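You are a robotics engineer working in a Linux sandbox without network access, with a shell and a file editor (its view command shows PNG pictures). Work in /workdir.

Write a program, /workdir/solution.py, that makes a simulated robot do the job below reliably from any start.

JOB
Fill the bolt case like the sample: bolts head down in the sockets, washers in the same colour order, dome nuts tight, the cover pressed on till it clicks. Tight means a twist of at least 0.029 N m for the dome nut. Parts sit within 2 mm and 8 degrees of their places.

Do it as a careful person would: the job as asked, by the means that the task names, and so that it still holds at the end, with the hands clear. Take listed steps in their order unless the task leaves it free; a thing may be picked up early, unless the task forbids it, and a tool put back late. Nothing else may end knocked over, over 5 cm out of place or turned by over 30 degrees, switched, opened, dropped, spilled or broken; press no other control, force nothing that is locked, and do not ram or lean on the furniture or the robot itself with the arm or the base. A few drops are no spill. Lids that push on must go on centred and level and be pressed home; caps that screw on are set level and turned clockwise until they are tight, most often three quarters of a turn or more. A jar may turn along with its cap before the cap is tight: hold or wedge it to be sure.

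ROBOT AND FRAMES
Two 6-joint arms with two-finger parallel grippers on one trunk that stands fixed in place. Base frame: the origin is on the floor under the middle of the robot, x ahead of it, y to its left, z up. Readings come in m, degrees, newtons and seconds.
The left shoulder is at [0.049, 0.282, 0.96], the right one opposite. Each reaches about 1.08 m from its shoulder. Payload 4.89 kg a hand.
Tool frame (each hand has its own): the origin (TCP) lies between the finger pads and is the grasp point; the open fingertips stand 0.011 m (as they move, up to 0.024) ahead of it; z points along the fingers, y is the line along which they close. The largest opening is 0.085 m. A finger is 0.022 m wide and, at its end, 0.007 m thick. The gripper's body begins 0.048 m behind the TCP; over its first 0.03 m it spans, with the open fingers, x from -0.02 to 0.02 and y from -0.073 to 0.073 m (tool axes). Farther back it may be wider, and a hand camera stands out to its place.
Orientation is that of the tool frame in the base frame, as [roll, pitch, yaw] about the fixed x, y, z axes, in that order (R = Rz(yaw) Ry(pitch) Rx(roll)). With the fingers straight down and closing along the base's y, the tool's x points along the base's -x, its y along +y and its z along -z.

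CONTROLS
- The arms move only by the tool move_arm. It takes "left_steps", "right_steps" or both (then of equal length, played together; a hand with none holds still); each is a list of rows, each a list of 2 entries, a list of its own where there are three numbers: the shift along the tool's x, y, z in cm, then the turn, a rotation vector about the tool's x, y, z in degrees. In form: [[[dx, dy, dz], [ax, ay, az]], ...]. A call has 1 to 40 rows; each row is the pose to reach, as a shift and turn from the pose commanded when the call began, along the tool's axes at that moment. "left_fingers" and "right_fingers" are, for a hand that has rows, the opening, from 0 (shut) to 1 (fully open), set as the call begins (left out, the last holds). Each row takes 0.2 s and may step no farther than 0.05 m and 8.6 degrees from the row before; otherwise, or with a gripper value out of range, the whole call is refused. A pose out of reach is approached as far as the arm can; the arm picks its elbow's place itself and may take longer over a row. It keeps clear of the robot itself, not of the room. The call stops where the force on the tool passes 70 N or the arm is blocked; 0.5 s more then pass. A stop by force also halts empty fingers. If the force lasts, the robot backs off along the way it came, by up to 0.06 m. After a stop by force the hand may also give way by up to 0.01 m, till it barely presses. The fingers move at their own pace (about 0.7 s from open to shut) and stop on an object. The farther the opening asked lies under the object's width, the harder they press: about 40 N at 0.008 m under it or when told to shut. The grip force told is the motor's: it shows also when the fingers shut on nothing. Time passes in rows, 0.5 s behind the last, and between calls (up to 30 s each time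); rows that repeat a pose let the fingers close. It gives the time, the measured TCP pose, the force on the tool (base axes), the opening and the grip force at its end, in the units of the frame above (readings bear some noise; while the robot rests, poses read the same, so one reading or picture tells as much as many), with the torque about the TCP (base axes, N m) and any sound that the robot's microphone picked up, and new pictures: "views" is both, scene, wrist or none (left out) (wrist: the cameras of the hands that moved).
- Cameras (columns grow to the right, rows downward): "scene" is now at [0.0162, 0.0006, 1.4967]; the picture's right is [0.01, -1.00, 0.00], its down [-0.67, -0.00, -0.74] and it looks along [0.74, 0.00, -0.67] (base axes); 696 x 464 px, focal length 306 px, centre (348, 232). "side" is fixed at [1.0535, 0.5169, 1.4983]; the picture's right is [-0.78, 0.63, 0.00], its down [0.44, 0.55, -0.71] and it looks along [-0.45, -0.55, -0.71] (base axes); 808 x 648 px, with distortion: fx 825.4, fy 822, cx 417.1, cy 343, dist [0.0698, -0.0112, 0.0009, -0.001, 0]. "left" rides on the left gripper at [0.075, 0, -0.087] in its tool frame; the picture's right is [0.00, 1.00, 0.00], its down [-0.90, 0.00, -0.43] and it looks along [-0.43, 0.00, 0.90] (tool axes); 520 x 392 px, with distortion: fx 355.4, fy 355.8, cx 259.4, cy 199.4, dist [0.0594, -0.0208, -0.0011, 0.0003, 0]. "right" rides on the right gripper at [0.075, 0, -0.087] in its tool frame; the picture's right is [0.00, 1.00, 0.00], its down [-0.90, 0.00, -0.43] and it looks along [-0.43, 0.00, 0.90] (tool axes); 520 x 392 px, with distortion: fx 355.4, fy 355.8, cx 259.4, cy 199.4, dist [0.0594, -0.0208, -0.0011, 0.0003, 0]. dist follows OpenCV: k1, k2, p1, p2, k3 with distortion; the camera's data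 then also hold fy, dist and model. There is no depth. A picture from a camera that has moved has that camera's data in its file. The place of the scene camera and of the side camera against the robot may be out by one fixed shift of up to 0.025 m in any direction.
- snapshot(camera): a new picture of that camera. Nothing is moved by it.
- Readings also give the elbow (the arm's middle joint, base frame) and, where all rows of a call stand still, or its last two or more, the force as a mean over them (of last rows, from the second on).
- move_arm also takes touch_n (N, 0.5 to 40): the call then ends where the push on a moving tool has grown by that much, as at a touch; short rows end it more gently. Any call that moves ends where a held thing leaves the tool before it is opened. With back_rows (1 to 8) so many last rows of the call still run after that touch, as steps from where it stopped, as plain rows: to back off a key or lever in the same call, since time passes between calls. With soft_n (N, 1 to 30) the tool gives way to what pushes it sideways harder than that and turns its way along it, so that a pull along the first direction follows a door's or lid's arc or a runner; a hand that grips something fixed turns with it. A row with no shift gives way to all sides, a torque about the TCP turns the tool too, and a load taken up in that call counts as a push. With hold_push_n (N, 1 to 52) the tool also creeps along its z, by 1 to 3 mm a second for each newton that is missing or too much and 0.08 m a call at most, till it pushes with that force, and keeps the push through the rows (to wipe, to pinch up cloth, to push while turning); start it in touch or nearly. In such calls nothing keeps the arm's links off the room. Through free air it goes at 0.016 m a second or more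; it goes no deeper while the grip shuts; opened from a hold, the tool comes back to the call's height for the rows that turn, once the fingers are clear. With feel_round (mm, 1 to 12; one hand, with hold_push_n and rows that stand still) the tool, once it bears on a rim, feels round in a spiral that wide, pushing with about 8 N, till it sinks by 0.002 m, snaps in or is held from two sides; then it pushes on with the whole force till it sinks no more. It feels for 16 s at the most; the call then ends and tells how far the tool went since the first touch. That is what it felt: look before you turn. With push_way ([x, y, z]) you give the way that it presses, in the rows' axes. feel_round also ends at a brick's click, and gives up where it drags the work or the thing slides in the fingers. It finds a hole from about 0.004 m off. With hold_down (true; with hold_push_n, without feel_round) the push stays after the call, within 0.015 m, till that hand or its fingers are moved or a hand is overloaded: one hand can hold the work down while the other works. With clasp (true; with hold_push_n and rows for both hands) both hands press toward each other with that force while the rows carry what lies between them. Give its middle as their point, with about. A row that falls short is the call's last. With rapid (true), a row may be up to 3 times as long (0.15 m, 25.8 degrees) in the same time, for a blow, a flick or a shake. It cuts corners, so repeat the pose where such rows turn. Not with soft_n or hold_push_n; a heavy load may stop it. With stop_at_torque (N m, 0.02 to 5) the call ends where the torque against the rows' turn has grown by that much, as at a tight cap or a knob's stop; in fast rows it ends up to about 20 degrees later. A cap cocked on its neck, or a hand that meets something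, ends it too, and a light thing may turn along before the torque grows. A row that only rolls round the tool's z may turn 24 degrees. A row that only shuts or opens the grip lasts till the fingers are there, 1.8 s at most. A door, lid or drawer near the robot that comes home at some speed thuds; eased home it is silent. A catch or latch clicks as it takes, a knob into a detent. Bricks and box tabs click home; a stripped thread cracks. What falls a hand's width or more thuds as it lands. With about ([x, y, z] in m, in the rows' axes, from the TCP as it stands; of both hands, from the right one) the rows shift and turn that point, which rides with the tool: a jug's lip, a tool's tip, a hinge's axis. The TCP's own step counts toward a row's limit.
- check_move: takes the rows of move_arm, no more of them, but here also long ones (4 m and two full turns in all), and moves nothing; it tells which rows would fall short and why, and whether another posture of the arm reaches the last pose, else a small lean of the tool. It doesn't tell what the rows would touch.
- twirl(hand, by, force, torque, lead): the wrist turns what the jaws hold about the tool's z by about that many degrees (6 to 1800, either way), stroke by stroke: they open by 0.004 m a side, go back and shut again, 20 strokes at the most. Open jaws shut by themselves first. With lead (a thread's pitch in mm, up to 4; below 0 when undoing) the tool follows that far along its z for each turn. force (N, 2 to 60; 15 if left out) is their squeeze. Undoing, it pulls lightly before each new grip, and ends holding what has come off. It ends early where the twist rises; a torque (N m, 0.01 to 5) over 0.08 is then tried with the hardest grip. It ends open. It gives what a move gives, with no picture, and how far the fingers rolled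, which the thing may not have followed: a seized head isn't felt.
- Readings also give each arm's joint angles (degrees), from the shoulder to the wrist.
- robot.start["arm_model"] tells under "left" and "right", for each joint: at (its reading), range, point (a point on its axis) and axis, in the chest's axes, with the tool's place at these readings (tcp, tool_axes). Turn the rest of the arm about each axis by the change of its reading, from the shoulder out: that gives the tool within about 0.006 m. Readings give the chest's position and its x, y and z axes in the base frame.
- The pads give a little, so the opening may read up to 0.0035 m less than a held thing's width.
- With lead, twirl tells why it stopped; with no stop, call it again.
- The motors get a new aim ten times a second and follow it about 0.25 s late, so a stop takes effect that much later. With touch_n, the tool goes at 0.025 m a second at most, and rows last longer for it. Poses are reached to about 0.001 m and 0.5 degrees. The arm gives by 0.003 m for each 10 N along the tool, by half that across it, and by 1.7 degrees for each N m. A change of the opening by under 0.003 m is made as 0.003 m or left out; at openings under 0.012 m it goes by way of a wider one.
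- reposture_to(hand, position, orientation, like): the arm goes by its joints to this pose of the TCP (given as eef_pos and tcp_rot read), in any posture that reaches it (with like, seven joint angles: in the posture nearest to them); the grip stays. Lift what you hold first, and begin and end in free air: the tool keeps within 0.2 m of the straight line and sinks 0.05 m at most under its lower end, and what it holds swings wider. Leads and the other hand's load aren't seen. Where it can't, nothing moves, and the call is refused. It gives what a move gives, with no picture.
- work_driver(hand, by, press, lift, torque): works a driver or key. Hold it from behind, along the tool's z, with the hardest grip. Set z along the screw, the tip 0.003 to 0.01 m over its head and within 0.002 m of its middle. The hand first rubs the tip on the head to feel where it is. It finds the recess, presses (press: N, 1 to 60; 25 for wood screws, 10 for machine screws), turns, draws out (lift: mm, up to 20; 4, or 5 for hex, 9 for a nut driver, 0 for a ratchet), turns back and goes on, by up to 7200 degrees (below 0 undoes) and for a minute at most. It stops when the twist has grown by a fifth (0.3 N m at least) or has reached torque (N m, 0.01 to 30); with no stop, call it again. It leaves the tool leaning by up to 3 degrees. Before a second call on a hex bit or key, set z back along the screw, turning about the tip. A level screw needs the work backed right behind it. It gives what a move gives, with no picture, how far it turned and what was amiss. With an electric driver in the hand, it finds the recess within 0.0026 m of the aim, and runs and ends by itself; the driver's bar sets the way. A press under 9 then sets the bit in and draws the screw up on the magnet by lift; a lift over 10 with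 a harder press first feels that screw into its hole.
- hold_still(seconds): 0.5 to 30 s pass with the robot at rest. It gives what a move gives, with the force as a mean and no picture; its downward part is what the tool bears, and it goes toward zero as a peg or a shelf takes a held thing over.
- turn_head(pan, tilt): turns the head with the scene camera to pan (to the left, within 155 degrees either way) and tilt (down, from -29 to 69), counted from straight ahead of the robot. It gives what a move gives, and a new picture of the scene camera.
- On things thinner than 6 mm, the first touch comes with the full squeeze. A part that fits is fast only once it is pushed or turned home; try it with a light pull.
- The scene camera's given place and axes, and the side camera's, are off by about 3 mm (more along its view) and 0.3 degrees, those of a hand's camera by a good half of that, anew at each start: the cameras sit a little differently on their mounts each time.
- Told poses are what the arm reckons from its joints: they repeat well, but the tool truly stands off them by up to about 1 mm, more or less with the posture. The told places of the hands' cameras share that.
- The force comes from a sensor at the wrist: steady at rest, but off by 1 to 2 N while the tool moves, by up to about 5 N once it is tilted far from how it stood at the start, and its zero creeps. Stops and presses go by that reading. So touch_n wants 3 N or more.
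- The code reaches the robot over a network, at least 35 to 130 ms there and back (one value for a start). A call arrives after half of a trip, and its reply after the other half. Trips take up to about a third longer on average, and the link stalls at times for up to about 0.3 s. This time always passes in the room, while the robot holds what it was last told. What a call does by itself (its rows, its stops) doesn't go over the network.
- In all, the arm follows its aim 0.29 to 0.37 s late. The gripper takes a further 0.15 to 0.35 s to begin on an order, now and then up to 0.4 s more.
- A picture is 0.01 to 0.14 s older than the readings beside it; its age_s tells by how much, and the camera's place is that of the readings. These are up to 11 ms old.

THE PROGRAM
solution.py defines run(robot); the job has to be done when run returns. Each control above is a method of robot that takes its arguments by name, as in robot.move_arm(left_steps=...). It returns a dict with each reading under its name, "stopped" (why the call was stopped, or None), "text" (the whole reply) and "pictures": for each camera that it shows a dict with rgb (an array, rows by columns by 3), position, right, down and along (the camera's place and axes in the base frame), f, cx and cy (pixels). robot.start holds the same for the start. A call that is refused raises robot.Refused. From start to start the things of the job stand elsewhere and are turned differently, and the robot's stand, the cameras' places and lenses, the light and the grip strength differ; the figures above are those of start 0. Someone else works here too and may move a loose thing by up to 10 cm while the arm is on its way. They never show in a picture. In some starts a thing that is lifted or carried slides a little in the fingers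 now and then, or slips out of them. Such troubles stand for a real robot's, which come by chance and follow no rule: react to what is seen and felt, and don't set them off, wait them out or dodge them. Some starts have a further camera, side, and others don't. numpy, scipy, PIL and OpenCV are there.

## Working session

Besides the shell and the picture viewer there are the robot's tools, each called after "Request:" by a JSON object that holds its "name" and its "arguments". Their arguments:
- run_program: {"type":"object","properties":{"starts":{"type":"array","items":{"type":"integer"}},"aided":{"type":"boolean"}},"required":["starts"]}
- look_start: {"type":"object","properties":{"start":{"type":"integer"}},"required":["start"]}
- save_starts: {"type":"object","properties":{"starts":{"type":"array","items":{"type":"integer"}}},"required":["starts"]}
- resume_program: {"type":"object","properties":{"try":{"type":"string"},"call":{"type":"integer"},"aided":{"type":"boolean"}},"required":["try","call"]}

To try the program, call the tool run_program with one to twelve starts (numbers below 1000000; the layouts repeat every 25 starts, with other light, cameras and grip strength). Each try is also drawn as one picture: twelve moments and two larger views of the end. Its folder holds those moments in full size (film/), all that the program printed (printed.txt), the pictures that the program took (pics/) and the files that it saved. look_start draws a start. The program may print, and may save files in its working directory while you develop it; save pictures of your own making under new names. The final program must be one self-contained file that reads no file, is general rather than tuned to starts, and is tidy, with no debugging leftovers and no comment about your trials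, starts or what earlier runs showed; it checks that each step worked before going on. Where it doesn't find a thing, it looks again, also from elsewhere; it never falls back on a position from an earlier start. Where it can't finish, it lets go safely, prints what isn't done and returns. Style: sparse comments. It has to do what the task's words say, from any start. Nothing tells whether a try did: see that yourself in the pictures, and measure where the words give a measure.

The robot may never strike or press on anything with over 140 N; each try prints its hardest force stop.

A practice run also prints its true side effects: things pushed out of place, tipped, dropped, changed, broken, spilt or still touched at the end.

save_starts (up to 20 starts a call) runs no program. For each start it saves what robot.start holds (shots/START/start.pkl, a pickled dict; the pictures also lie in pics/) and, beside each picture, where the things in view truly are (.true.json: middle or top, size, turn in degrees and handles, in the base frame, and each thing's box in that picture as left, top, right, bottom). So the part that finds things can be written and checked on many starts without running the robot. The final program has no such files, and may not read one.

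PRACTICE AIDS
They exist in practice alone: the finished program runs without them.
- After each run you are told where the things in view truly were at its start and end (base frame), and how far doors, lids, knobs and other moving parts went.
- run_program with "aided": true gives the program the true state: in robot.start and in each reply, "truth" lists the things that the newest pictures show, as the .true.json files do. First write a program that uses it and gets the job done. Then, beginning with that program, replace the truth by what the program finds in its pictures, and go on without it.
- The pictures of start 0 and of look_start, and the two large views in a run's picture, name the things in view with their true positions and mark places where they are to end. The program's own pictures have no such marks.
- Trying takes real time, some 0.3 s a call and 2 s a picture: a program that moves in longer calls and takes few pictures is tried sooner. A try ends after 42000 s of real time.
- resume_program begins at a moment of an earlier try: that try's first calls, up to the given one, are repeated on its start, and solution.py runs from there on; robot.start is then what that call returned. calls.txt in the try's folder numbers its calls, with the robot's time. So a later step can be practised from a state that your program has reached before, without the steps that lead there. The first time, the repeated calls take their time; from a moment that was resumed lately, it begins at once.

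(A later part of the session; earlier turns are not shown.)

```bash
cd /workdir && cat src/a_base.py
```

```text
"""Fills the bolt case like the sample: bolts, washers, dome nuts, cover."""
import itertools
from contextlib import suppress
from dataclasses import dataclass, replace
from functools import cache, partial

import cv2
import numpy as np
from scipy.ndimage import gaussian_filter1d
from scipy.spatial import ConvexHull
from scipy.spatial.transform import Rotation

MM = 0.001
UP = np.array([0.0, 0.0, 1.0])

# The robot
CAMERA_AT = np.array([0.075, 0.0, -0.087])
CAMERA_AXES = Rotation.from_euler("xyz", [-25.5, 0, 90], degrees=True).as_matrix()
FULL_OPENING, PAD_HALF = 0.085, 11 * MM
TOOL_LENGTH, WRIST_SIDE, WRIST_AHEAD = 0.2423, 0.1337, 0.1
STRETCH_LIMIT = 0.809
GIVE_PER_NEWTON = 0.5 * MM


class Trouble(Exception):
    """The job can't go on."""


class Mishap(Trouble):
    """A step went wrong, but may be tried again."""


def turn(axis, degrees):
    return Rotation.from_euler(axis, degrees, degrees=True).as_matrix()


def tool_axes(yaw, lean=0.0):
    """Fingers down; a positive lean points them away from the camera's side."""
    return turn("z", yaw) @ turn("y", -lean) @ np.diag([-1.0, 1.0, -1.0])


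def wrap(angle, period):
    return (angle + period / 2) % period - period / 2


def rotvec(matrix):
    return Rotation.from_matrix(matrix).as_rotvec(degrees=True)


def rotmat(vector):
    return Rotation.from_rotvec(vector, degrees=True).as_matrix()


def yaw_of(axes):
    return np.degrees(np.arctan2(-axes[0, 1], axes[1, 1]))


def between(start, end, step):
    """Evenly spaced poses up to end; the yaw never passes behind the wrist."""
    (p0, a0), (p1, a1) = start, end
    yaw0, yaw1 = yaw_of(a0), yaw_of(a1)
    tilt = rotvec(turn("z", -yaw1) @ a1 @ a0.T @ turn("z", yaw0))
    angle = np.hypot(yaw1 - yaw0, np.linalg.norm(tilt))
    count = int(np.ceil(max(1, np.linalg.norm(p1 - p0) / step, angle / 7.5)))
    return [(p0 + (p1 - p0) * t, turn("z", yaw0 + (yaw1 - yaw0) * t) @ rotmat(tilt * t) @ turn("z", -yaw0) @ a0)
            for t in np.arange(1, count + 1) / count]


def tip_depth(opening):
    """How far the fingertips stand ahead of the TCP."""
    return np.sqrt(0.0575**2 - (opening / 2 - 0.0055) ** 2) - 0.0329


def rectangle(x0, x1, y0, y1, z):
    return np.array([[x0, y0, z], [x1, y0, z], [x1, y1, z], [x0, y1, z]])


def finger_sections(opening):
    """Cross-sections of each finger in the tool frame, from the tip back to the gripper's body."""
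    tip, gap = tip_depth(opening), opening / 2
    sections = [(0, 11, gap, gap + 7.5 * MM), (15, 11, gap, gap + 13 * MM), (37, 14, gap, gap + 21 * MM),
                (50, 20, gap, gap + 33 * MM), (88, 20, 0, 0.07)]
    return [[rectangle(-x * MM, x * MM, sign * y0, sign * y1, tip - h * MM) for h, x, y0, y1 in sections]
            for sign in (-1, 1)]


class View:
    """A hand camera's picture, with the means to map between it and the room."""

    def __init__(self, picture, tcp, opening, mount):
        u, _, vt = np.linalg.svd(np.array([picture["right"], picture["down"], picture["along"]]).T)
        self.told_axes = u @ vt
        self.tool = self.told_axes @ CAMERA_AXES.T
        self.tcp, self.opening = np.array(tcp), opening
        self.rgb = np.asarray(picture["rgb"])
        self.focal = np.array([picture["f"], picture.get("fy", picture["f"])])
        self.centre = np.array([picture["cx"], picture["cy"]])
        self.dist = np.array(picture.get("dist", np.zeros(5)), float)
        self.set_mount(mount)

    def set_mount(self, mount):
        self.mount = mount
        self.at = self.tcp + self.tool @ (CAMERA_AT + mount[:3])
        self.axes = self.told_axes @ Rotation.from_rotvec(mount[3:6]).as_matrix()

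    def project(self, points):
        q = (points - self.at) @ self.axes
        depth = np.maximum(q[..., 2], MM)
        x, y = q[..., 0] / depth, q[..., 1] / depth
        k1, k2, p1, p2, k3 = self.dist
        r = np.minimum(x * x + y * y, 1.5)
        gain = 1 + r * (k1 + r * (k2 + r * k3))
        u = x * gain + 2 * p1 * x * y + p2 * (r + 2 * x * x)
        v = y * gain + p1 * (r + 2 * y * y) + 2 * p2 * x * y
        return np.stack([u, v], -1) * self.focal + self.centre

    def cast(self, points, z):
        """Where the lines of sight through the points meet the level z."""
        ray = points - self.at
        return self.at[:2] + ray[..., :2] * ((z - self.at[2]) / ray[..., 2:])

    def clear_of_fingers(self, margin):
        hidden = np.zeros(self.rgb.shape[:2], np.uint8)
        for sections in finger_sections(self.opening):
            for pair in zip(sections[:3], sections[1:4]):
                uv = self.project(self.tcp + np.vstack(pair) @ self.tool.T)
                cv2.fillConvexPoly(hidden, cv2.convexHull(np.round(uv).astype(np.int32)), 1)
        return 1 - cv2.dilate(hidden, np.ones((2 * margin + 1,) * 2, np.uint8))

    def sample(self, points, margin=3):
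        """The colours at a grid of points, and which of them the picture shows."""
        uv = self.project(points).astype(np.float32)
        rgb = cv2.remap(self.rgb, uv, None, cv2.INTER_CUBIC, borderMode=cv2.BORDER_REPLICATE)
        return rgb, cv2.remap(self.clear_of_fingers(margin), uv, None, cv2.INTER_NEAREST) > 0


class Arm:
    def __init__(self, robot, side):
        self.robot, self.side = robot, side
        self.sign = 1 if side == "left" else -1
        start = robot.start
        self.base = np.array(start["chest position"]) + start["arm_model"][side]["point"][0]
        self.mount, self.wood, self.table, self.sounds = np.zeros(6), None, None, []
        self.read(start)
        self.aim, self.aim_axes = self.tcp, self.axes

    def read(self, reply):
        self.reply = reply
        self.tcp = np.array(reply[self.side + "_eef_pos"], float)
        self.axes = turn("xyz", reply[self.side + "_tcp_rot"])
        self.opening, self.squeeze = reply[self.side + "_opening"], reply[self.side + "_finger_force"]
        self.stopped = reply.get("stopped")
        self.sounds += [str(reply["heard"])] if reply.get("heard") else []
        self.force = np.array(reply[self.side + "_wrist_force"], float)

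    def twist_about(self, point):
        """The torque on the tool about the upright through a point."""
        return (self.reply[self.side + "_moment"] + np.cross(self.tcp - point, self.force))[2]

    def posture(self, tcp, axes):
        """The distance from shoulder to wrist, and the arm's heading, for a pose."""
        wrist = tcp - TOOL_LENGTH * axes[:, 2] - self.base
        heading = np.arctan2(wrist[1], wrist[0]) + self.sign * np.arcsin(WRIST_SIDE / np.hypot(*wrist[:2]))
        side = np.array([-np.sin(heading), np.cos(heading), 0.0])
        ahead = np.cross(axes[:, 2], side)
        wrist = wrist - WRIST_AHEAD * ahead / np.linalg.norm(ahead)
        return np.linalg.norm(wrist - side * (wrist @ side)), np.degrees(heading)

    def reaches(self, tcp, axes):
        return self.posture(tcp, axes)[0] <= STRETCH_LIMIT

    def stay(self):
        return self.aim, self.aim_axes

    def follow(self, poses, opening=None, loaded=False, **options):
        """Plays the poses as rows and keeps track of the commanded pose; a loaded arm stands off it."""
        rows = [[(self.aim_axes.T @ (p - self.aim) * 100).tolist(), rotvec(self.aim_axes.T @ axes).tolist()]
                for p, axes in poses]
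        options[self.side + "_steps"] = rows
        if opening is not None:
            options[self.side + "_fingers"] = float(np.clip(opening / FULL_OPENING, 0, 1))
        self.read(self.robot.move_arm(**options))
        aim, axes = poses[-1]
        miss, twist = self.tcp - aim, rotvec(self.axes @ axes.T)
        arrived = not self.stopped and np.linalg.norm(miss) < 2 * MM and np.linalg.norm(twist) < 1
        share = 0.0 if loaded and not self.stopped else 0.3 if arrived else 1.0
        self.aim, self.aim_axes = aim + share * miss, rotmat(share * twist) @ axes
        if "out of reach" in self.reply["text"]:
            self.aim, self.aim_axes = self.tcp, self.axes
            raise Mishap(f"the {self.side} arm fell short of a pose")

    def move(self, tcp, axes=None, opening=None, step=0.03, rest=0, **options):
        end = (np.array(tcp, float), self.aim_axes if axes is None else axes)
        self.follow(between(self.stay(), end, step) + [end] * rest, opening, **options)

    def set_fingers(self, opening, **options):
        self.follow([self.stay()] * 5, opening, **options)

    def release(self, opening, **options):
        """Opens the fingers; freed of its load, the tool shows where it is commanded to be."""
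        self.set_fingers(opening, **options)
        self.aim, self.aim_axes = self.tcp, self.axes

    def settle(self, tcp, axes):
        """The joints stick a little: comes down to the pose anew till the fingertips are truly there."""
        for _ in range(4):
            self.move(tcp, axes, step=0.012, rest=1)
            if np.linalg.norm((self.tcp - tcp + 0.02 * (self.axes - axes)[:, 2])[:2]) < 0.35 * MM:
                return
            self.move(tcp + UP * 6 * MM, axes)
        self.move(tcp, axes, rest=1)

    def touch_down(self, depth):
        """Sinks slowly; tells whether something was met."""
        self.move(self.aim - UP * depth, step=max(1 * MM, depth / 38), touch_n=3.5)
        return bool(self.stopped)

    def bear_down(self, force, rows=5):
        """Pushes straight down; the commanded pose then lies under the tool by the arm's give."""
        self.follow([self.stay()] * rows, hold_push_n=force, push_way=(self.aim_axes.T @ -UP).tolist())
        dbg("   press", force, self.tcp * 1000, self.force, self.stopped)  # DEV
        self.aim = self.tcp - UP * force * GIVE_PER_NEWTON

    def within_reach(self, tcp, axes):
        """The pose, leaned outward about the fingertips as far as is needed to reach it."""
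        tips = tcp + axes[:, 2] * 0.02
        across = np.cross(tips - self.base, UP)
        for lean in range(0, 40, 2):
            leaned = rotmat(lean * across / np.linalg.norm(across)) @ axes
            if self.reaches(tips - leaned[:, 2] * 0.02, leaned):
                return tips - leaned[:, 2] * 0.02, leaned
        raise Mishap(f"the {self.side} arm can't reach {np.round(tcp, 2)}")

    def drawn_in(self, tcp, axes):
        """The pose, shifted toward the shoulder as far as is needed to reach it."""
        inward = (self.base - tcp) * [1, 1, 0]
        shifted = (tcp + inward * share for share in np.arange(0, 0.4, 0.004))
        return next((p for p in shifted if self.reaches(p, axes)), tcp), axes

    def travel(self, tcp, axes, height, opening=None, **options):
        """Up to the height, across, and down to the pose."""
        start, end = self.stay(), (np.array(tcp, float), axes)
        corners = [self.within_reach(p + UP * max(height - p[2], 0), a) for p, a in (start, end)]
        poses = []
        for a, b in itertools.pairwise([start, *corners, end]):
            if np.linalg.norm(a[0] - b[0]) > MM or np.linalg.norm(rotvec(a[1] @ b[1].T)) > 0.5:
                path = between(a, b, 0.035)
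                if a is corners[0] and not all(self.reaches(*pose) for pose in path):
                    path = [self.drawn_in(*pose) for pose in between(a, b, 0.015)]
                poses += path + [b]
        poses += [end]
        while True:
            near = itertools.takewhile(lambda p: np.linalg.norm(rotvec(p[1] @ self.aim_axes.T)) < 160, poses[:40])
            count = len(list(near))
            if count == len(poses):
                self.follow(poses, opening, **options)
            else:
                self.follow(poses[:count], opening)
            poses = poses[count:]
            if self.stopped:
                raise Mishap(f"the {self.side} arm {self.stopped}")
            if not poses:
                return

    def on_table(self, at):
        return np.array([at[0], at[1], self.table])

    def view(self):
        return View(self.reply["pictures"][self.side], self.tcp, self.opening, self.mount)
```

```bash
cd /workdir && cat src/b_vision.py src/c_survey.py
```

```text
# The things; heights are over the table
SOCKET_YS = 38 * MM * np.array([-1.5, -0.5, 0.5, 1.5])
COLLAR_TOP = 17 * MM
HEAD_HEIGHT, BOLT_HEIGHT, WASHER_HEIGHT, NUT_HEX = 4 * MM, 16 * MM, 6 * MM, 7.4 * MM
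BOLT_TIP, NUT_HEIGHT, NUT_CORNERS, THREAD_PITCH = BOLT_HEIGHT - HEAD_HEIGHT, 12 * MM, 11.55 * MM, 1 * MM
COVER_HALF, COVER_HEIGHT, COVER_SEAT = np.array([25 * MM, 84 * MM]), 34 * MM, 7 * MM
SAMPLE_BEHIND, SAMPLE_WASHERS = 95 * MM, 50 * MM
GAP_STEP = 0.1 * MM


def ring(radius, z, count=24):
    """A level polygon; a hexagon's flats face x."""
    angles = (np.arange(count) + 0.5) * 2 * np.pi / count
    return np.stack([radius * np.cos(angles), radius * np.sin(angles), np.full(count, z)], -1)


def hexagon(flats, z):
    return ring(flats / np.sqrt(3), z, 6)


def hex_faces(flats, z0, z1):
    low, high = hexagon(flats, z0), hexagon(flats, z1)
    return [np.array([low[k - 1], low[k], high[k], high[k - 1]]) for k in range(6)]


def shank(z0, z1):
    return [np.vstack([ring(3 * MM, z0), ring(3 * MM, z1 - 0.8 * MM), ring(2.2 * MM, z1)]), ring(2.2 * MM, z1)]


def dome(radius, z):
    return np.vstack([ring(radius * np.cos(a), z + radius * np.sin(a)) for a in np.linspace(0, 1.5, 7)])


def cover_rim(z0, z1, width=2.2 * MM):
    (x, y), w = COVER_HALF, width
    bars = [(-x, w - x, -y, y), (x - w, x, -y, y), (-x, x, -y, w - y), (-x, x, y - w, y)]
    return [np.vstack([rectangle(*bar, z0), rectangle(*bar, z1)]) for bar in bars]


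@dataclass
class Shape:
    """Convex patches, each of one unknown colour: walls, drawn far to near, then tops in their order."""
    walls: list
    tops: list
    level: float


def laid_down(shape, foot, tilt, middle, height):
    """A part on its side, its top toward x; over the origin, its axis is this high and middle from its foot."""
    patches = shape.walls + shape.tops + foot
    return Shape([(patch - UP * middle) @ turn("y", tilt).T + UP * height for patch in patches], [], height)


BOLT = Shape(hex_faces(10 * MM, 0, HEAD_HEIGHT),
             [hexagon(10 * MM, HEAD_HEIGHT)] + shank(HEAD_HEIGHT, BOLT_HEIGHT), 6 * MM)
NUT = Shape(hex_faces(10 * MM, 0, NUT_HEX), [hexagon(10 * MM, NUT_HEX), dome(4.6 * MM, NUT_HEX)], NUT_HEX)
WASHER = Shape([np.vstack([ring(10 * MM, 0, 48), ring(10 * MM, WASHER_HEIGHT - 0.6 * MM, 48)])],
               [ring(9.7 * MM, WASHER_HEIGHT, 48), ring(3.25 * MM, WASHER_HEIGHT + 0.01 * MM)], WASHER_HEIGHT)
LYING_BOLT = laid_down(BOLT, [hexagon(10 * MM, 0)], 100, 5 * MM, 4.75 * MM)
LYING_NUT = laid_down(NUT, [hexagon(10 * MM, 0), ring(3 * MM, -0.1 * MM)], 90, 3.7 * MM, 5 * MM)
LYING_WASHER = laid_down(WASHER, [ring(9.7 * MM, 0, 48), ring(3.25 * MM, -0.1 * MM)], 90, 3 * MM, 10 * MM)
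SOCKET = Shape([], [hexagon(flats * MM, 0) @ turn("z", 30) for flats in (17.2, 11.1)], 0.0)
COVER = Shape(cover_rim(0, 3 * MM), cover_rim(3 * MM, 3 * MM), 1.5 * MM)
BOLT_IN_SOCKET = Shape([], SOCKET.tops + [hexagon(10 * MM, 0) @ turn("z", 30)] + shank(0, BOLT_TIP), 4 * MM)
WASHER_ON_BOLT = Shape(WASHER.walls, WASHER.tops[:1] + shank(WASHER_HEIGHT, BOLT_TIP), WASHER_HEIGHT)


def blur(image, sigma):
    return cv2.GaussianBlur(image, (0, 0), sigma)


def high_pass(image, seen, sigma):
    weight = seen.astype(np.float32)
    return (image - blur(image * weight, sigma) / (blur(weight, sigma) + 1e-3)) * weight


def erode(mask, radius):
    return cv2.erode(mask.astype(np.uint8), np.ones((2 * int(radius) + 1,) * 2, np.uint8)) > 0


def colour_features(rgb):
    """Blueness, greenness and a damped brightness: light and shade count for little."""
    rgb = rgb.astype(np.float32)
    red, green, blue = np.moveaxis(rgb, -1, 0)
    total = red + green + blue + 40
    return np.stack([(blue - red) / total, (green - red) / total, 0.25 * np.log(total)], -1)


def level_grid(centre, half, res, z):
    nx, ny = (np.ceil(np.broadcast_to(half, 2) / res)).astype(int)
    xs, ys = centre[0] + res * np.arange(-nx, nx + 1), centre[1] + res * np.arange(-ny, ny + 1)
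    return np.stack(np.broadcast_arrays(xs[:, None], ys[None, :], z), -1)


def fill(size, corners):
    """The convex hull of (row, column) points, with soft edges."""
    fine = np.zeros((size[0] * 3, size[1] * 3), np.uint8)
    hull = cv2.convexHull(np.round((corners[:, ::-1] * 3 + 1) * 16).astype(np.int32))
    cv2.fillConvexPoly(fine, hull, 255, cv2.LINE_8, 4)
    return cv2.resize(fine, (size[1], size[0]), interpolation=cv2.INTER_AREA).astype(np.float32) / 255


def peak_offset(before, at, after):
    curve = before + after - 2 * at
    return float(np.clip(0.5 * (before - after) / curve, -1, 1)) if curve < 0 else 0.0


@dataclass
class Fit:
    at: np.ndarray
    yaw: float
    energy: float
    share: float


def patch_masks(view, shape, at, yaw, size, res):
    def placed(patch):
        return at + patch @ turn("z", yaw).T

    walls = sorted(map(placed, shape.walls), key=lambda p: -np.linalg.norm(p.mean(0) - view.at))
    masks = []
    for patch in walls + [placed(top) for top in shape.tops]:
        mask = fill(size, (view.cast(patch, at[2] + shape.level) - at[:2]) / res + np.array(size) // 2)
        masks = [m * (1 - mask) for m in masks] + [mask]
    return [m for m in masks if m.sum() > 4]


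def fit_shape(view, shape, at, span, yaws=(0.0,), res=0.2 * MM):
    """Where, within span of at, the shape's patches best explain the edges in the picture."""
    at = np.array(at, float)
    z = at[2] + shape.level
    pixel = np.linalg.norm(at - view.at) / view.focal[0]
    sharp, wide = max(0.75 * pixel / res, 0.6), max(2.5 * pixel / res, 2.0)
    points = np.vstack(shape.walls + shape.tops)
    outline = np.vstack([view.cast(at + points @ turn("z", yaw).T, z) for yaw in yaws]) - at[:2]
    half = np.ceil(np.abs(outline).max(0) / res + 2 * wide).astype(int)
    size, reach = tuple(2 * half + 1), int(np.ceil(span / res)) + 1
    rgb, seen = view.sample(level_grid(at, (half + reach - 0.5) * res, res, z))
    bands = [high_pass(feature, seen, wide) for feature in cv2.split(colour_features(rgb))]
    scores = []
    for yaw in yaws:
        masks = [blur(m, sharp) for m in patch_masks(view, shape, at, yaw, size, res)]
        basis = np.array([(m - blur(m, wide)).ravel() for m in masks])
        gram = basis @ basis.T
        basis = np.linalg.solve(np.linalg.cholesky(gram + np.eye(len(gram)) * 0.004 * gram.trace()), basis)
        scores.append(sum(cv2.matchTemplate(band, b.reshape(size).astype(np.float32), cv2.TM_CCORR) ** 2
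                          for b in basis for band in bands))
    scores = np.array(scores)
    inner = scores[:, 1:-1, 1:-1]
    k, i, j = np.array(np.unravel_index(inner.argmax(), inner.shape)) + [0, 1, 1]
    shift = np.array([i + peak_offset(*scores[k, i - 1:i + 2, j]), j + peak_offset(*scores[k, i, j - 1:j + 2])])
    yaw = float(yaws[k])
    if 0 < k < len(yaws) - 1:
        yaw += peak_offset(*inner[k - 1:k + 2].max((1, 2))) * (yaws[1] - yaws[0])
    support = blur(sum(patch_masks(view, shape, at, yaw, size, res)), wide) > 0.08
    total = sum((band[i:i + size[0], j:j + size[1]][support] ** 2).sum() for band in bands)
    energy = float(scores[k, i, j])
    return Fit(at + np.append((shift - reach) * res, 0), yaw, energy * res**2 / pixel, energy / (total + 1e-9))


def locate(view, shape, at, span, symmetry=0, yaw=0.0):
    """A coarse fit, then a fine one; with the angle after which the shape repeats, its yaw is sought too."""
    yaws = np.arange(0.0, symmetry, 10 if symmetry <= 60 else 15) if symmetry else (yaw,)
    fit = fit_shape(view, shape, at, span, yaws, 0.4 * MM)
    return fit_shape(view, shape, fit.at, 1.0 * MM, fit.yaw + np.arange(-10.0, 11, 5) if symmetry else yaws)


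def edges_in_gap(view, foot):
    """How strong the edges are on a line between the pads, across a held part's foot."""
    strip = level_grid(foot * [1, 0, 0], (22 * MM, 1.2 * MM), GAP_STEP, foot[2])
    features = colour_features(view.sample(view.tcp + strip @ view.tool.T)[0]).mean(1)
    slope = np.gradient(gaussian_filter1d(features, 2, axis=0), axis=0)
    return np.minimum(np.sqrt(np.linalg.norm(slope, axis=1)), 0.15)


def slide(before, after):
    """How far the edges in the gap have shifted."""
    reach = int(6 * MM / GAP_STEP)
    before, after = (edges - gaussian_filter1d(edges, 20) for edges in (before, after))
    match = np.correlate(after, before[reach:-reach])
    dbg("   match", match[reach - 3:reach + 4].max() / match.max(), match.max() / (before[reach:-reach] ** 2).sum())  # DEV
    return 0.0 if match[reach - 3:reach + 4].max() > 0.5 * match.max() else (match.argmax() - reach) * GAP_STEP


def table_height(views, centre):
    """The level at which two pictures agree best."""
    levels, agreement = np.arange(0.6, 0.93, 3 * MM), []
    for z in levels:
        samples = [view.sample(level_grid(centre, (0.14, 0.2), 2 * MM, z), 12) for view in views]
        both = samples[0][1] & samples[1][1]
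        a, b = (high_pass(colour_features(rgb)[..., 0], both, 3) for rgb, _ in samples)
        agreement.append((a * b).sum() / np.sqrt((a * a).sum() * (b * b).sum() + 1e-9))
    return float(levels[np.argmax(agreement)])


def table_colour(view, tray):
    """The usual colour of the table top round the tray."""
    grid = level_grid(tray[:2] - [0.05, 0], (0.09, 0.22), 2 * MM, tray[2])
    rgb, seen = view.sample(grid, 12)
    beside = (np.abs(grid[..., :2] - tray[:2]) > [0.04, 0.115]).any(-1)
    return np.median(colour_features(rgb)[seen & beside][:, :2], axis=0)


def calibrate(views, centre, z, wood):
    """The camera's place on its mount, by making the table's grain agree between pictures."""
    state = np.append(views[0].mount, z)
    prior = np.diag(1 / np.array([2, 2, 2, 4, 4, 4, 0.1]) ** 2) / MM**2
    for res in np.array([2, 2, 1.2, 1.2, 0.7, 0.7, 0.45, 0.45]) * MM:
        grid = level_grid(centre, 0.085, res, state[6])
        grains, masks, moves = [], [], []
        for view in views:
            rgb, seen = view.sample(grid, 12)
            features = colour_features(rgb)
            plain = np.linalg.norm(blur(features, 1)[..., :2] - wood, axis=-1) < 0.22
            mask = erode(seen, 2) & erode(plain, 3 * MM / res + 1)
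            grain = high_pass(blur(features[..., 2], 1.2), mask, 4)
            grains.append(grain / np.sqrt(blur(grain**2, 8) + 1e-5))
            masks.append(erode(mask, 3))
        grains, masks = np.array(grains), np.array(masks)
        mean = (grains * masks).sum(0) / np.maximum(masks.sum(0), 1)
        slope = np.stack(np.gradient(mean, res), -1)
        used = masks.sum(0) >= 3
        points, slope, weight = grid[used], slope[used], masks[:, used].astype(float)
        for view in views:
            at, axes, columns = view.at, view.axes, []
            for nudge in np.eye(7) * 1e-5:
                view.set_mount(state[:6] + nudge[:6])
                rays = (points + UP * nudge[6] - view.at) @ view.axes @ axes.T
                view.set_mount(state[:6])
                columns.append(((view.cast(at + rays, state[6]) - points[:, :2]) * slope).sum(1) / 1e-5)
            moves.append(np.stack(columns, -1))
        moves, error = np.array(moves), grains[:, used] - mean[used]
        moves -= (moves * weight[..., None]).sum(0) / weight.sum(0)[:, None]
        weight /= 1 + error**2
        weight *= len(views) / ((weight * (slope**2).sum(1)).sum() * (0.1 * MM) ** 2)
        moves, error, weight = moves.reshape(-1, 7), error.ravel(), weight.ravel()
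        pull = prior @ (state - np.append(np.zeros(6), z)) + moves.T @ (weight * error)
        state = state - np.linalg.solve(prior + moves.T @ (moves * weight[:, None]), pull)
        for view in views:
            view.set_mount(state[:6])
    mismatch = np.average(error**2, weights=weight > 0)
    return state[:6], mismatch


@dataclass
class Block:
    """An upright box or, with no corners, a cylinder; at is the middle of its foot."""
    at: np.ndarray
    yaw: float
    half: np.ndarray
    height: float
    rounding: float = 0.0

    def distance(self, points):
        local = (points - self.at) @ turn("z", self.yaw)
        side = np.linalg.norm(np.maximum(np.abs(local[..., :2]) - self.half, 0), axis=-1) - self.rounding
        return np.hypot(np.maximum(side, 0), np.maximum(local[..., 2] - self.height, 0))

    def hides(self, view, grid, margin=0.0):
        """Which points of a level grid it covers in the picture."""
        x, y = self.half + self.rounding + margin
        corners = np.vstack([rectangle(-x, x, -y, y, 0), rectangle(-x, x, -y, y, self.height)])
        sides = ConvexHull(view.cast(self.at + corners @ turn("z", self.yaw).T, grid[0, 0, 2])).equations
        return (grid[..., :2] @ sides[:, :2].T + sides[:, 2] <= 0).all(-1)


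def best_row(score, grid, yaws):
    """The place and yaw at which four spots, spaced like the sockets, score best together."""
    res = grid[1, 0, 0] - grid[0, 0, 0]
    best = (-np.inf, None, 0.0)
    for yaw in yaws:
        steps = [turn("z", yaw)[:2, 1] * y / res for y in SOCKET_YS]
        spots = np.array([cv2.warpAffine(score, np.float32([[1, 0, -dy], [0, 1, -dx]]), score.shape[::-1])
                          for dx, dy in steps])
        total = (spots.mean(0) + spots.min(0)) / 2
        if total.max() > best[0]:
            best = (total.max(), grid.reshape(-1, 3)[total.argmax()], float(yaw))
    return best


def annulus(inner, outer, size, res):
    radius = np.linalg.norm(level_grid((0, 0), size, res, 0.0), axis=-1)
    return ((radius >= inner) & (radius <= outer)).astype(np.float32)


def find_tray(view, z):
    """The middle of the row of light collars on the dark tray, and its yaw."""
    res = 0.8 * MM
    grid = level_grid(view.at[:2] + [0.19, 0], (0.22, 0.3), res, z + COLLAR_TOP)
    rgb, seen = view.sample(grid)
    features = colour_features(rgb)
    collar = blur(annulus(5.8 * MM, 9 * MM, 10.5 * MM, res), 1)
    padded = np.pad(features[..., 2], len(collar) // 2, mode="edge")
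    score = cv2.matchTemplate(padded, collar, cv2.TM_CCOEFF_NORMED)
    grey = np.linalg.norm(blur(features[..., :2], 6), axis=-1) < 0.2
    quality, at, yaw = best_row(blur(score * grey * erode(seen, 10), 1), grid, np.arange(-30, 30.1, 1))
    if quality < 0.3:
        return None
    return fit_tray(view, at - UP * COLLAR_TOP, yaw)


def fit_tray(view, at, yaw, span=3 * MM):
    """The tray's place and yaw from its four collars; their spacing gives the distance."""
    for _ in range(2):
        along = turn("z", yaw)[:, 1]
        fits = [locate(view, SOCKET, at + along * y + UP * COLLAR_TOP, span, yaw=yaw) for y in SOCKET_YS]
        if min(fit.share for fit in fits) < 0.4:
            return None
        spots = np.array([fit.at for fit in fits])
        along = SOCKET_YS @ spots / (SOCKET_YS @ SOCKET_YS)
        at = view.at + (spots.mean(0) - view.at) / np.linalg.norm(along) - UP * COLLAR_TOP
        yaw = np.degrees(np.arctan2(-along[0], along[1]))
    return at, yaw


def hue(rgb):
    red, green, blue = np.asarray(rgb, float)
    return np.degrees(np.arctan2(np.sqrt(3) * (green - blue), 2 * red - green - blue))


def ring_colour(view, centre, radii):
    rgb, seen = view.sample(centre + np.array([ring(r, 0) for r in radii]))
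    return rgb[seen].astype(float)


def washer_hue(view, at, lying=False):
    centre, radii = (at + UP * 19 * MM, (1 * MM, 2 * MM)) if lying else (at + UP * WASHER_HEIGHT, (6.5 * MM, 8 * MM))
    colours = ring_colour(view, centre, radii)
    return hue(np.median(colours, axis=0)) if len(colours) else np.nan


def read_sample(view, expected, yaw):
    """The sample's place and the hues of its washers, in the order of the sockets."""
    res = 0.6 * MM
    grid = level_grid(expected, (0.05, 0.13), res, expected[2] + SAMPLE_WASHERS)
    rgb, seen = view.sample(grid)
    chroma = blur(colour_features(rgb)[..., :2], 1)
    inside, outside = annulus(6.5 * MM, 9 * MM, 16 * MM, res), annulus(12 * MM, 15 * MM, 16 * MM, res)
    inside, outside = (cv2.filter2D(chroma, -1, kernel / kernel.sum()) for kernel in (inside, outside))
    score = (np.linalg.norm(inside - outside, axis=-1) - np.linalg.norm(outside, axis=-1) / 2) * erode(seen, 5)
    quality, at, yaw = best_row(score, grid, yaw + np.arange(-6, 6.1, 2))
    hues = []
    for y in SOCKET_YS:
        colours = ring_colour(view, at + turn("z", yaw)[:, 1] * y, (7 * MM, 8 * MM, 9 * MM))
        if quality < 0.03 or len(colours) < 30:
            return None
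        vivid = np.ptp(colours, axis=1)
        hues.append(hue(np.median(colours[vivid >= np.median(vivid)], axis=0)))
    return at - UP * SAMPLE_WASHERS, hues


def strangeness(view, grid, wood):
    """How far each place's colour is from the table's, and where the picture shows it."""
    rgb, seen = view.sample(grid, 10)
    return np.linalg.norm(colour_features(rgb)[..., :2] - wood, axis=-1), seen


def bare_share(view, at, radius, wood):
    """How much of a square on the table is seen to be bare."""
    odd, seen = strangeness(view, level_grid(at, radius, 1 * MM, at[2]), wood)
    return np.mean(seen & (odd < 0.2))


def disc(radius):
    return cv2.getStructuringElement(cv2.MORPH_ELLIPSE, (2 * int(radius) + 1,) * 2)


def find_cover(view, centre, half, z, wood, fixtures):
    """The rim of the clear cover: a thin line all round a rectangle."""
    res = 1.2 * MM
    grid = level_grid(centre, half, res, z + COVER.level)
    odd, seen = strangeness(view, grid, wood)
    for block in fixtures:
        seen &= block.distance(grid) > 2 * MM
    line = cv2.morphologyEx(blur(odd, 0.6), cv2.MORPH_TOPHAT, disc(3))
    line = blur(np.minimum(line, 0.2) * erode(seen, 1), 0.8)
    x, y = COVER_HALF - 1.1 * MM
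    sides = [np.linspace([s * x, -y], [s * x, y], 30) for s in (-1, 1)]
    sides += [np.linspace([-x, s * y], [x, s * y], 12) for s in (-1, 1)]
    pad = int(0.09 / res)
    padded, (rows, cols) = np.pad(line, pad), line.shape
    best = (0.0, None, 0.0)
    for yaw in np.arange(-90, 90, 1.5):
        means = [sum(padded[i:i + rows, j:j + cols] for i, j in pad + np.round(
            side @ turn("z", yaw)[:2, :2].T / res).astype(int)) / len(side) for side in sides]
        total = np.prod(means, axis=0) ** 0.25
        if total.max() > best[0]:
            best = (total.max(), grid.reshape(-1, 3)[total.argmax()] - UP * COVER.level, yaw)
    if best[0] < 0.05:
        return None
    return fit_cover(view, best[1], best[2])


def fit_cover(view, at, yaw):
    fit = fit_shape(view, COVER, at, 6 * MM, yaw + np.arange(-2, 2.1, 0.5), 0.45 * MM)
    return Part("cover", fit.at, fit.yaw, fit.share)


@dataclass(eq=False)
class Part:
    kind: str
    at: np.ndarray
    yaw: float
    share: float
    hue: float = 0.0
    boltness: float = 0.0
    lying: bool = False

    @property
    def form(self):
        return "lying " + self.kind if self.lying else self.kind

    def block(self):
        if self.kind == "cover":
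            return Block(self.at, self.yaw, COVER_HALF, COVER_HEIGHT)
        if self.form == "lying washer":
            return Block(self.at, self.yaw, np.array([3, 10]) * MM, 20 * MM)
        if self.lying:
            return Block(self.at + turn("z", self.yaw)[:, 0] * 3 * MM, self.yaw, np.array([8, 6]) * MM, 11 * MM)
        radius, height = (10 * MM, WASHER_HEIGHT) if self.kind == "washer" else (6 * MM, BOLT_HEIGHT)
        return Block(self.at, 0.0, np.zeros(2), height, radius)


SHAPES = {"bolt": BOLT, "nut": NUT, "washer": WASHER,
          "lying bolt": LYING_BOLT, "lying nut": LYING_NUT, "lying washer": LYING_WASHER}
SYMMETRY = {"bolt": 60, "nut": 60, "washer": 0, "cover": 180,
            "lying bolt": 360, "lying nut": 360, "lying washer": 180, "lying cover": 180}
# How much of the edges a shape has to explain: to be found from afar, and to be confirmed from close by
FOUND_SHARE = {"bolt": 0.52, "nut": 0.52, "washer": 0.4, "cover": 0.55,
               "lying bolt": 0.6, "lying nut": 0.6, "lying washer": 0.42}
CLOSE_SHARE = {"bolt": 0.4, "nut": 0.33, "washer": 0.22, "cover": 0.38}


def best_pose(view, kind, at, span, may_lie):
    """A part of this kind near at, standing or lying as it fits best."""
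    parts = []
    for lying in {False, may_lie}:
        part = Part(kind, at, 0.0, 0.0, lying=lying)
        fit = locate(view, SHAPES[part.form], at, span + 3 * MM * lying, SYMMETRY[part.form])
        parts.append(replace(part, at=fit.at, yaw=fit.yaw, share=fit.share))
    return max(parts, key=lambda part: part.share - part.lying * (0.2 if kind == "washer" else 0.03))


def identify(view, coloured, at, span, may_lie):
    """The washer, or else the bolt or nut, that fits best near at."""
    if coloured:
        washer = best_pose(view, "washer", at, span, may_lie)
        washer.hue = washer_hue(view, washer.at, washer.lying)
        return replace(washer, share=0.0) if np.isnan(washer.hue) else washer
    bolt, nut = (best_pose(view, kind, at, span, may_lie) for kind in ("bolt", "nut"))
    return replace(bolt if bolt.share > nut.share else nut, boltness=bolt.share - nut.share)


def is_gone(view, part, wood):
    return part.kind != "cover" and bare_share(view, part.at + UP * 5 * MM, 7 * MM, wood) > 0.97


def find_parts(view, centre, half, z, wood, fixtures, may_lie, leniency):
    """The bolts, nuts and washers that are free on the table."""
    res = 1.0 * MM
    grid = level_grid(centre, np.add(half, 0.025), res, z + 6 * MM)
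    odd, seen = strangeness(view, grid, wood)
    odd = blur(odd * seen, 1)
    raised = odd - cv2.morphologyEx(odd, cv2.MORPH_OPEN, disc(14))
    blobs = blur(cv2.morphologyEx(cv2.morphologyEx(raised, cv2.MORPH_CLOSE, disc(4)), cv2.MORPH_OPEN, disc(2)), 3)
    around = annulus(15 * MM, 18 * MM, 18 * MM, res)
    bare = cv2.filter2D(((odd < 0.25) & seen).astype(np.float32), -1, around / around.sum())
    peaks = (blobs == cv2.dilate(blobs, disc(10))) & (blobs > 0.1) & (bare > 0.5) & erode(seen, 9)
    peaks &= (np.abs(grid[..., :2] - centre[:2]) <= half).all(-1)
    for block in fixtures:
        peaks &= ~block.hides(view, grid)
    parts = []
    for spot in grid[peaks]:
        colour = np.median(ring_colour(view, spot, (3 * MM, 4.5 * MM, 6 * MM)), axis=0)
        odd_hue = abs(wrap(hue(colour) - hue(wood_rgb(wood)), 360)) > 18
        part = identify(view, odd_hue and np.ptp(colour) > 0.45 * colour.max(), spot - UP * 6 * MM, 4 * MM, may_lie)
        dbg("      blob", part)  # DEV
        apart = all(np.linalg.norm(part.at - other.at) > 8 * MM for other in parts)
        if apart and part.share > FOUND_SHARE[part.form] - leniency:
            parts.append(part)
    return parts


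def find_stray(before, after, grid, wood, watched, kind):
    """The middle and yaw of a part that is new in the watched area of the grid, or None."""
    res = grid[1, 0, 0] - grid[0, 0, 0]
    gap, least = (12 if kind == "cover" else 2) * MM, (7 if kind in ("bolt", "nut") else 12) * MM
    (old, seen), (new, _) = before.sample(grid, 10), after.sample(grid)
    old, new = blur(colour_features(old), 1), blur(colour_features(new), 1)
    new -= np.median((new - old)[seen], axis=0)
    change = np.linalg.norm(new - np.clip(new, cv2.erode(old, disc(1)), cv2.dilate(old, disc(1))), axis=-1)
    fresh = (change > 0.05) & seen & watched & (strangeness(after, grid, wood)[0] > 0.2)
    fresh = cv2.morphologyEx(fresh.astype(np.uint8), cv2.MORPH_OPEN, np.ones((2, 2), np.uint8))
    labels = cv2.connectedComponents(cv2.dilate(fresh, disc(gap / res)))[1] * fresh
    areas = np.bincount(labels.ravel(), minlength=2)[1:] * res**2
    dbg("   stray areas", np.sort(areas)[::-1][:4] * 1e6)  # DEV
    if areas.max() < least**2:
        return None
    middle, sides, angle = cv2.minAreaRect((grid[labels == areas.argmax() + 1][:, :2] / MM).astype(np.float32))
    return np.append(np.array(middle) * MM, grid[0, 0, 2]), angle + (90 if sides[0] > sides[1] else 0)


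def wood_rgb(wood):
    return np.array([0.0, wood[1], wood[0]])
```

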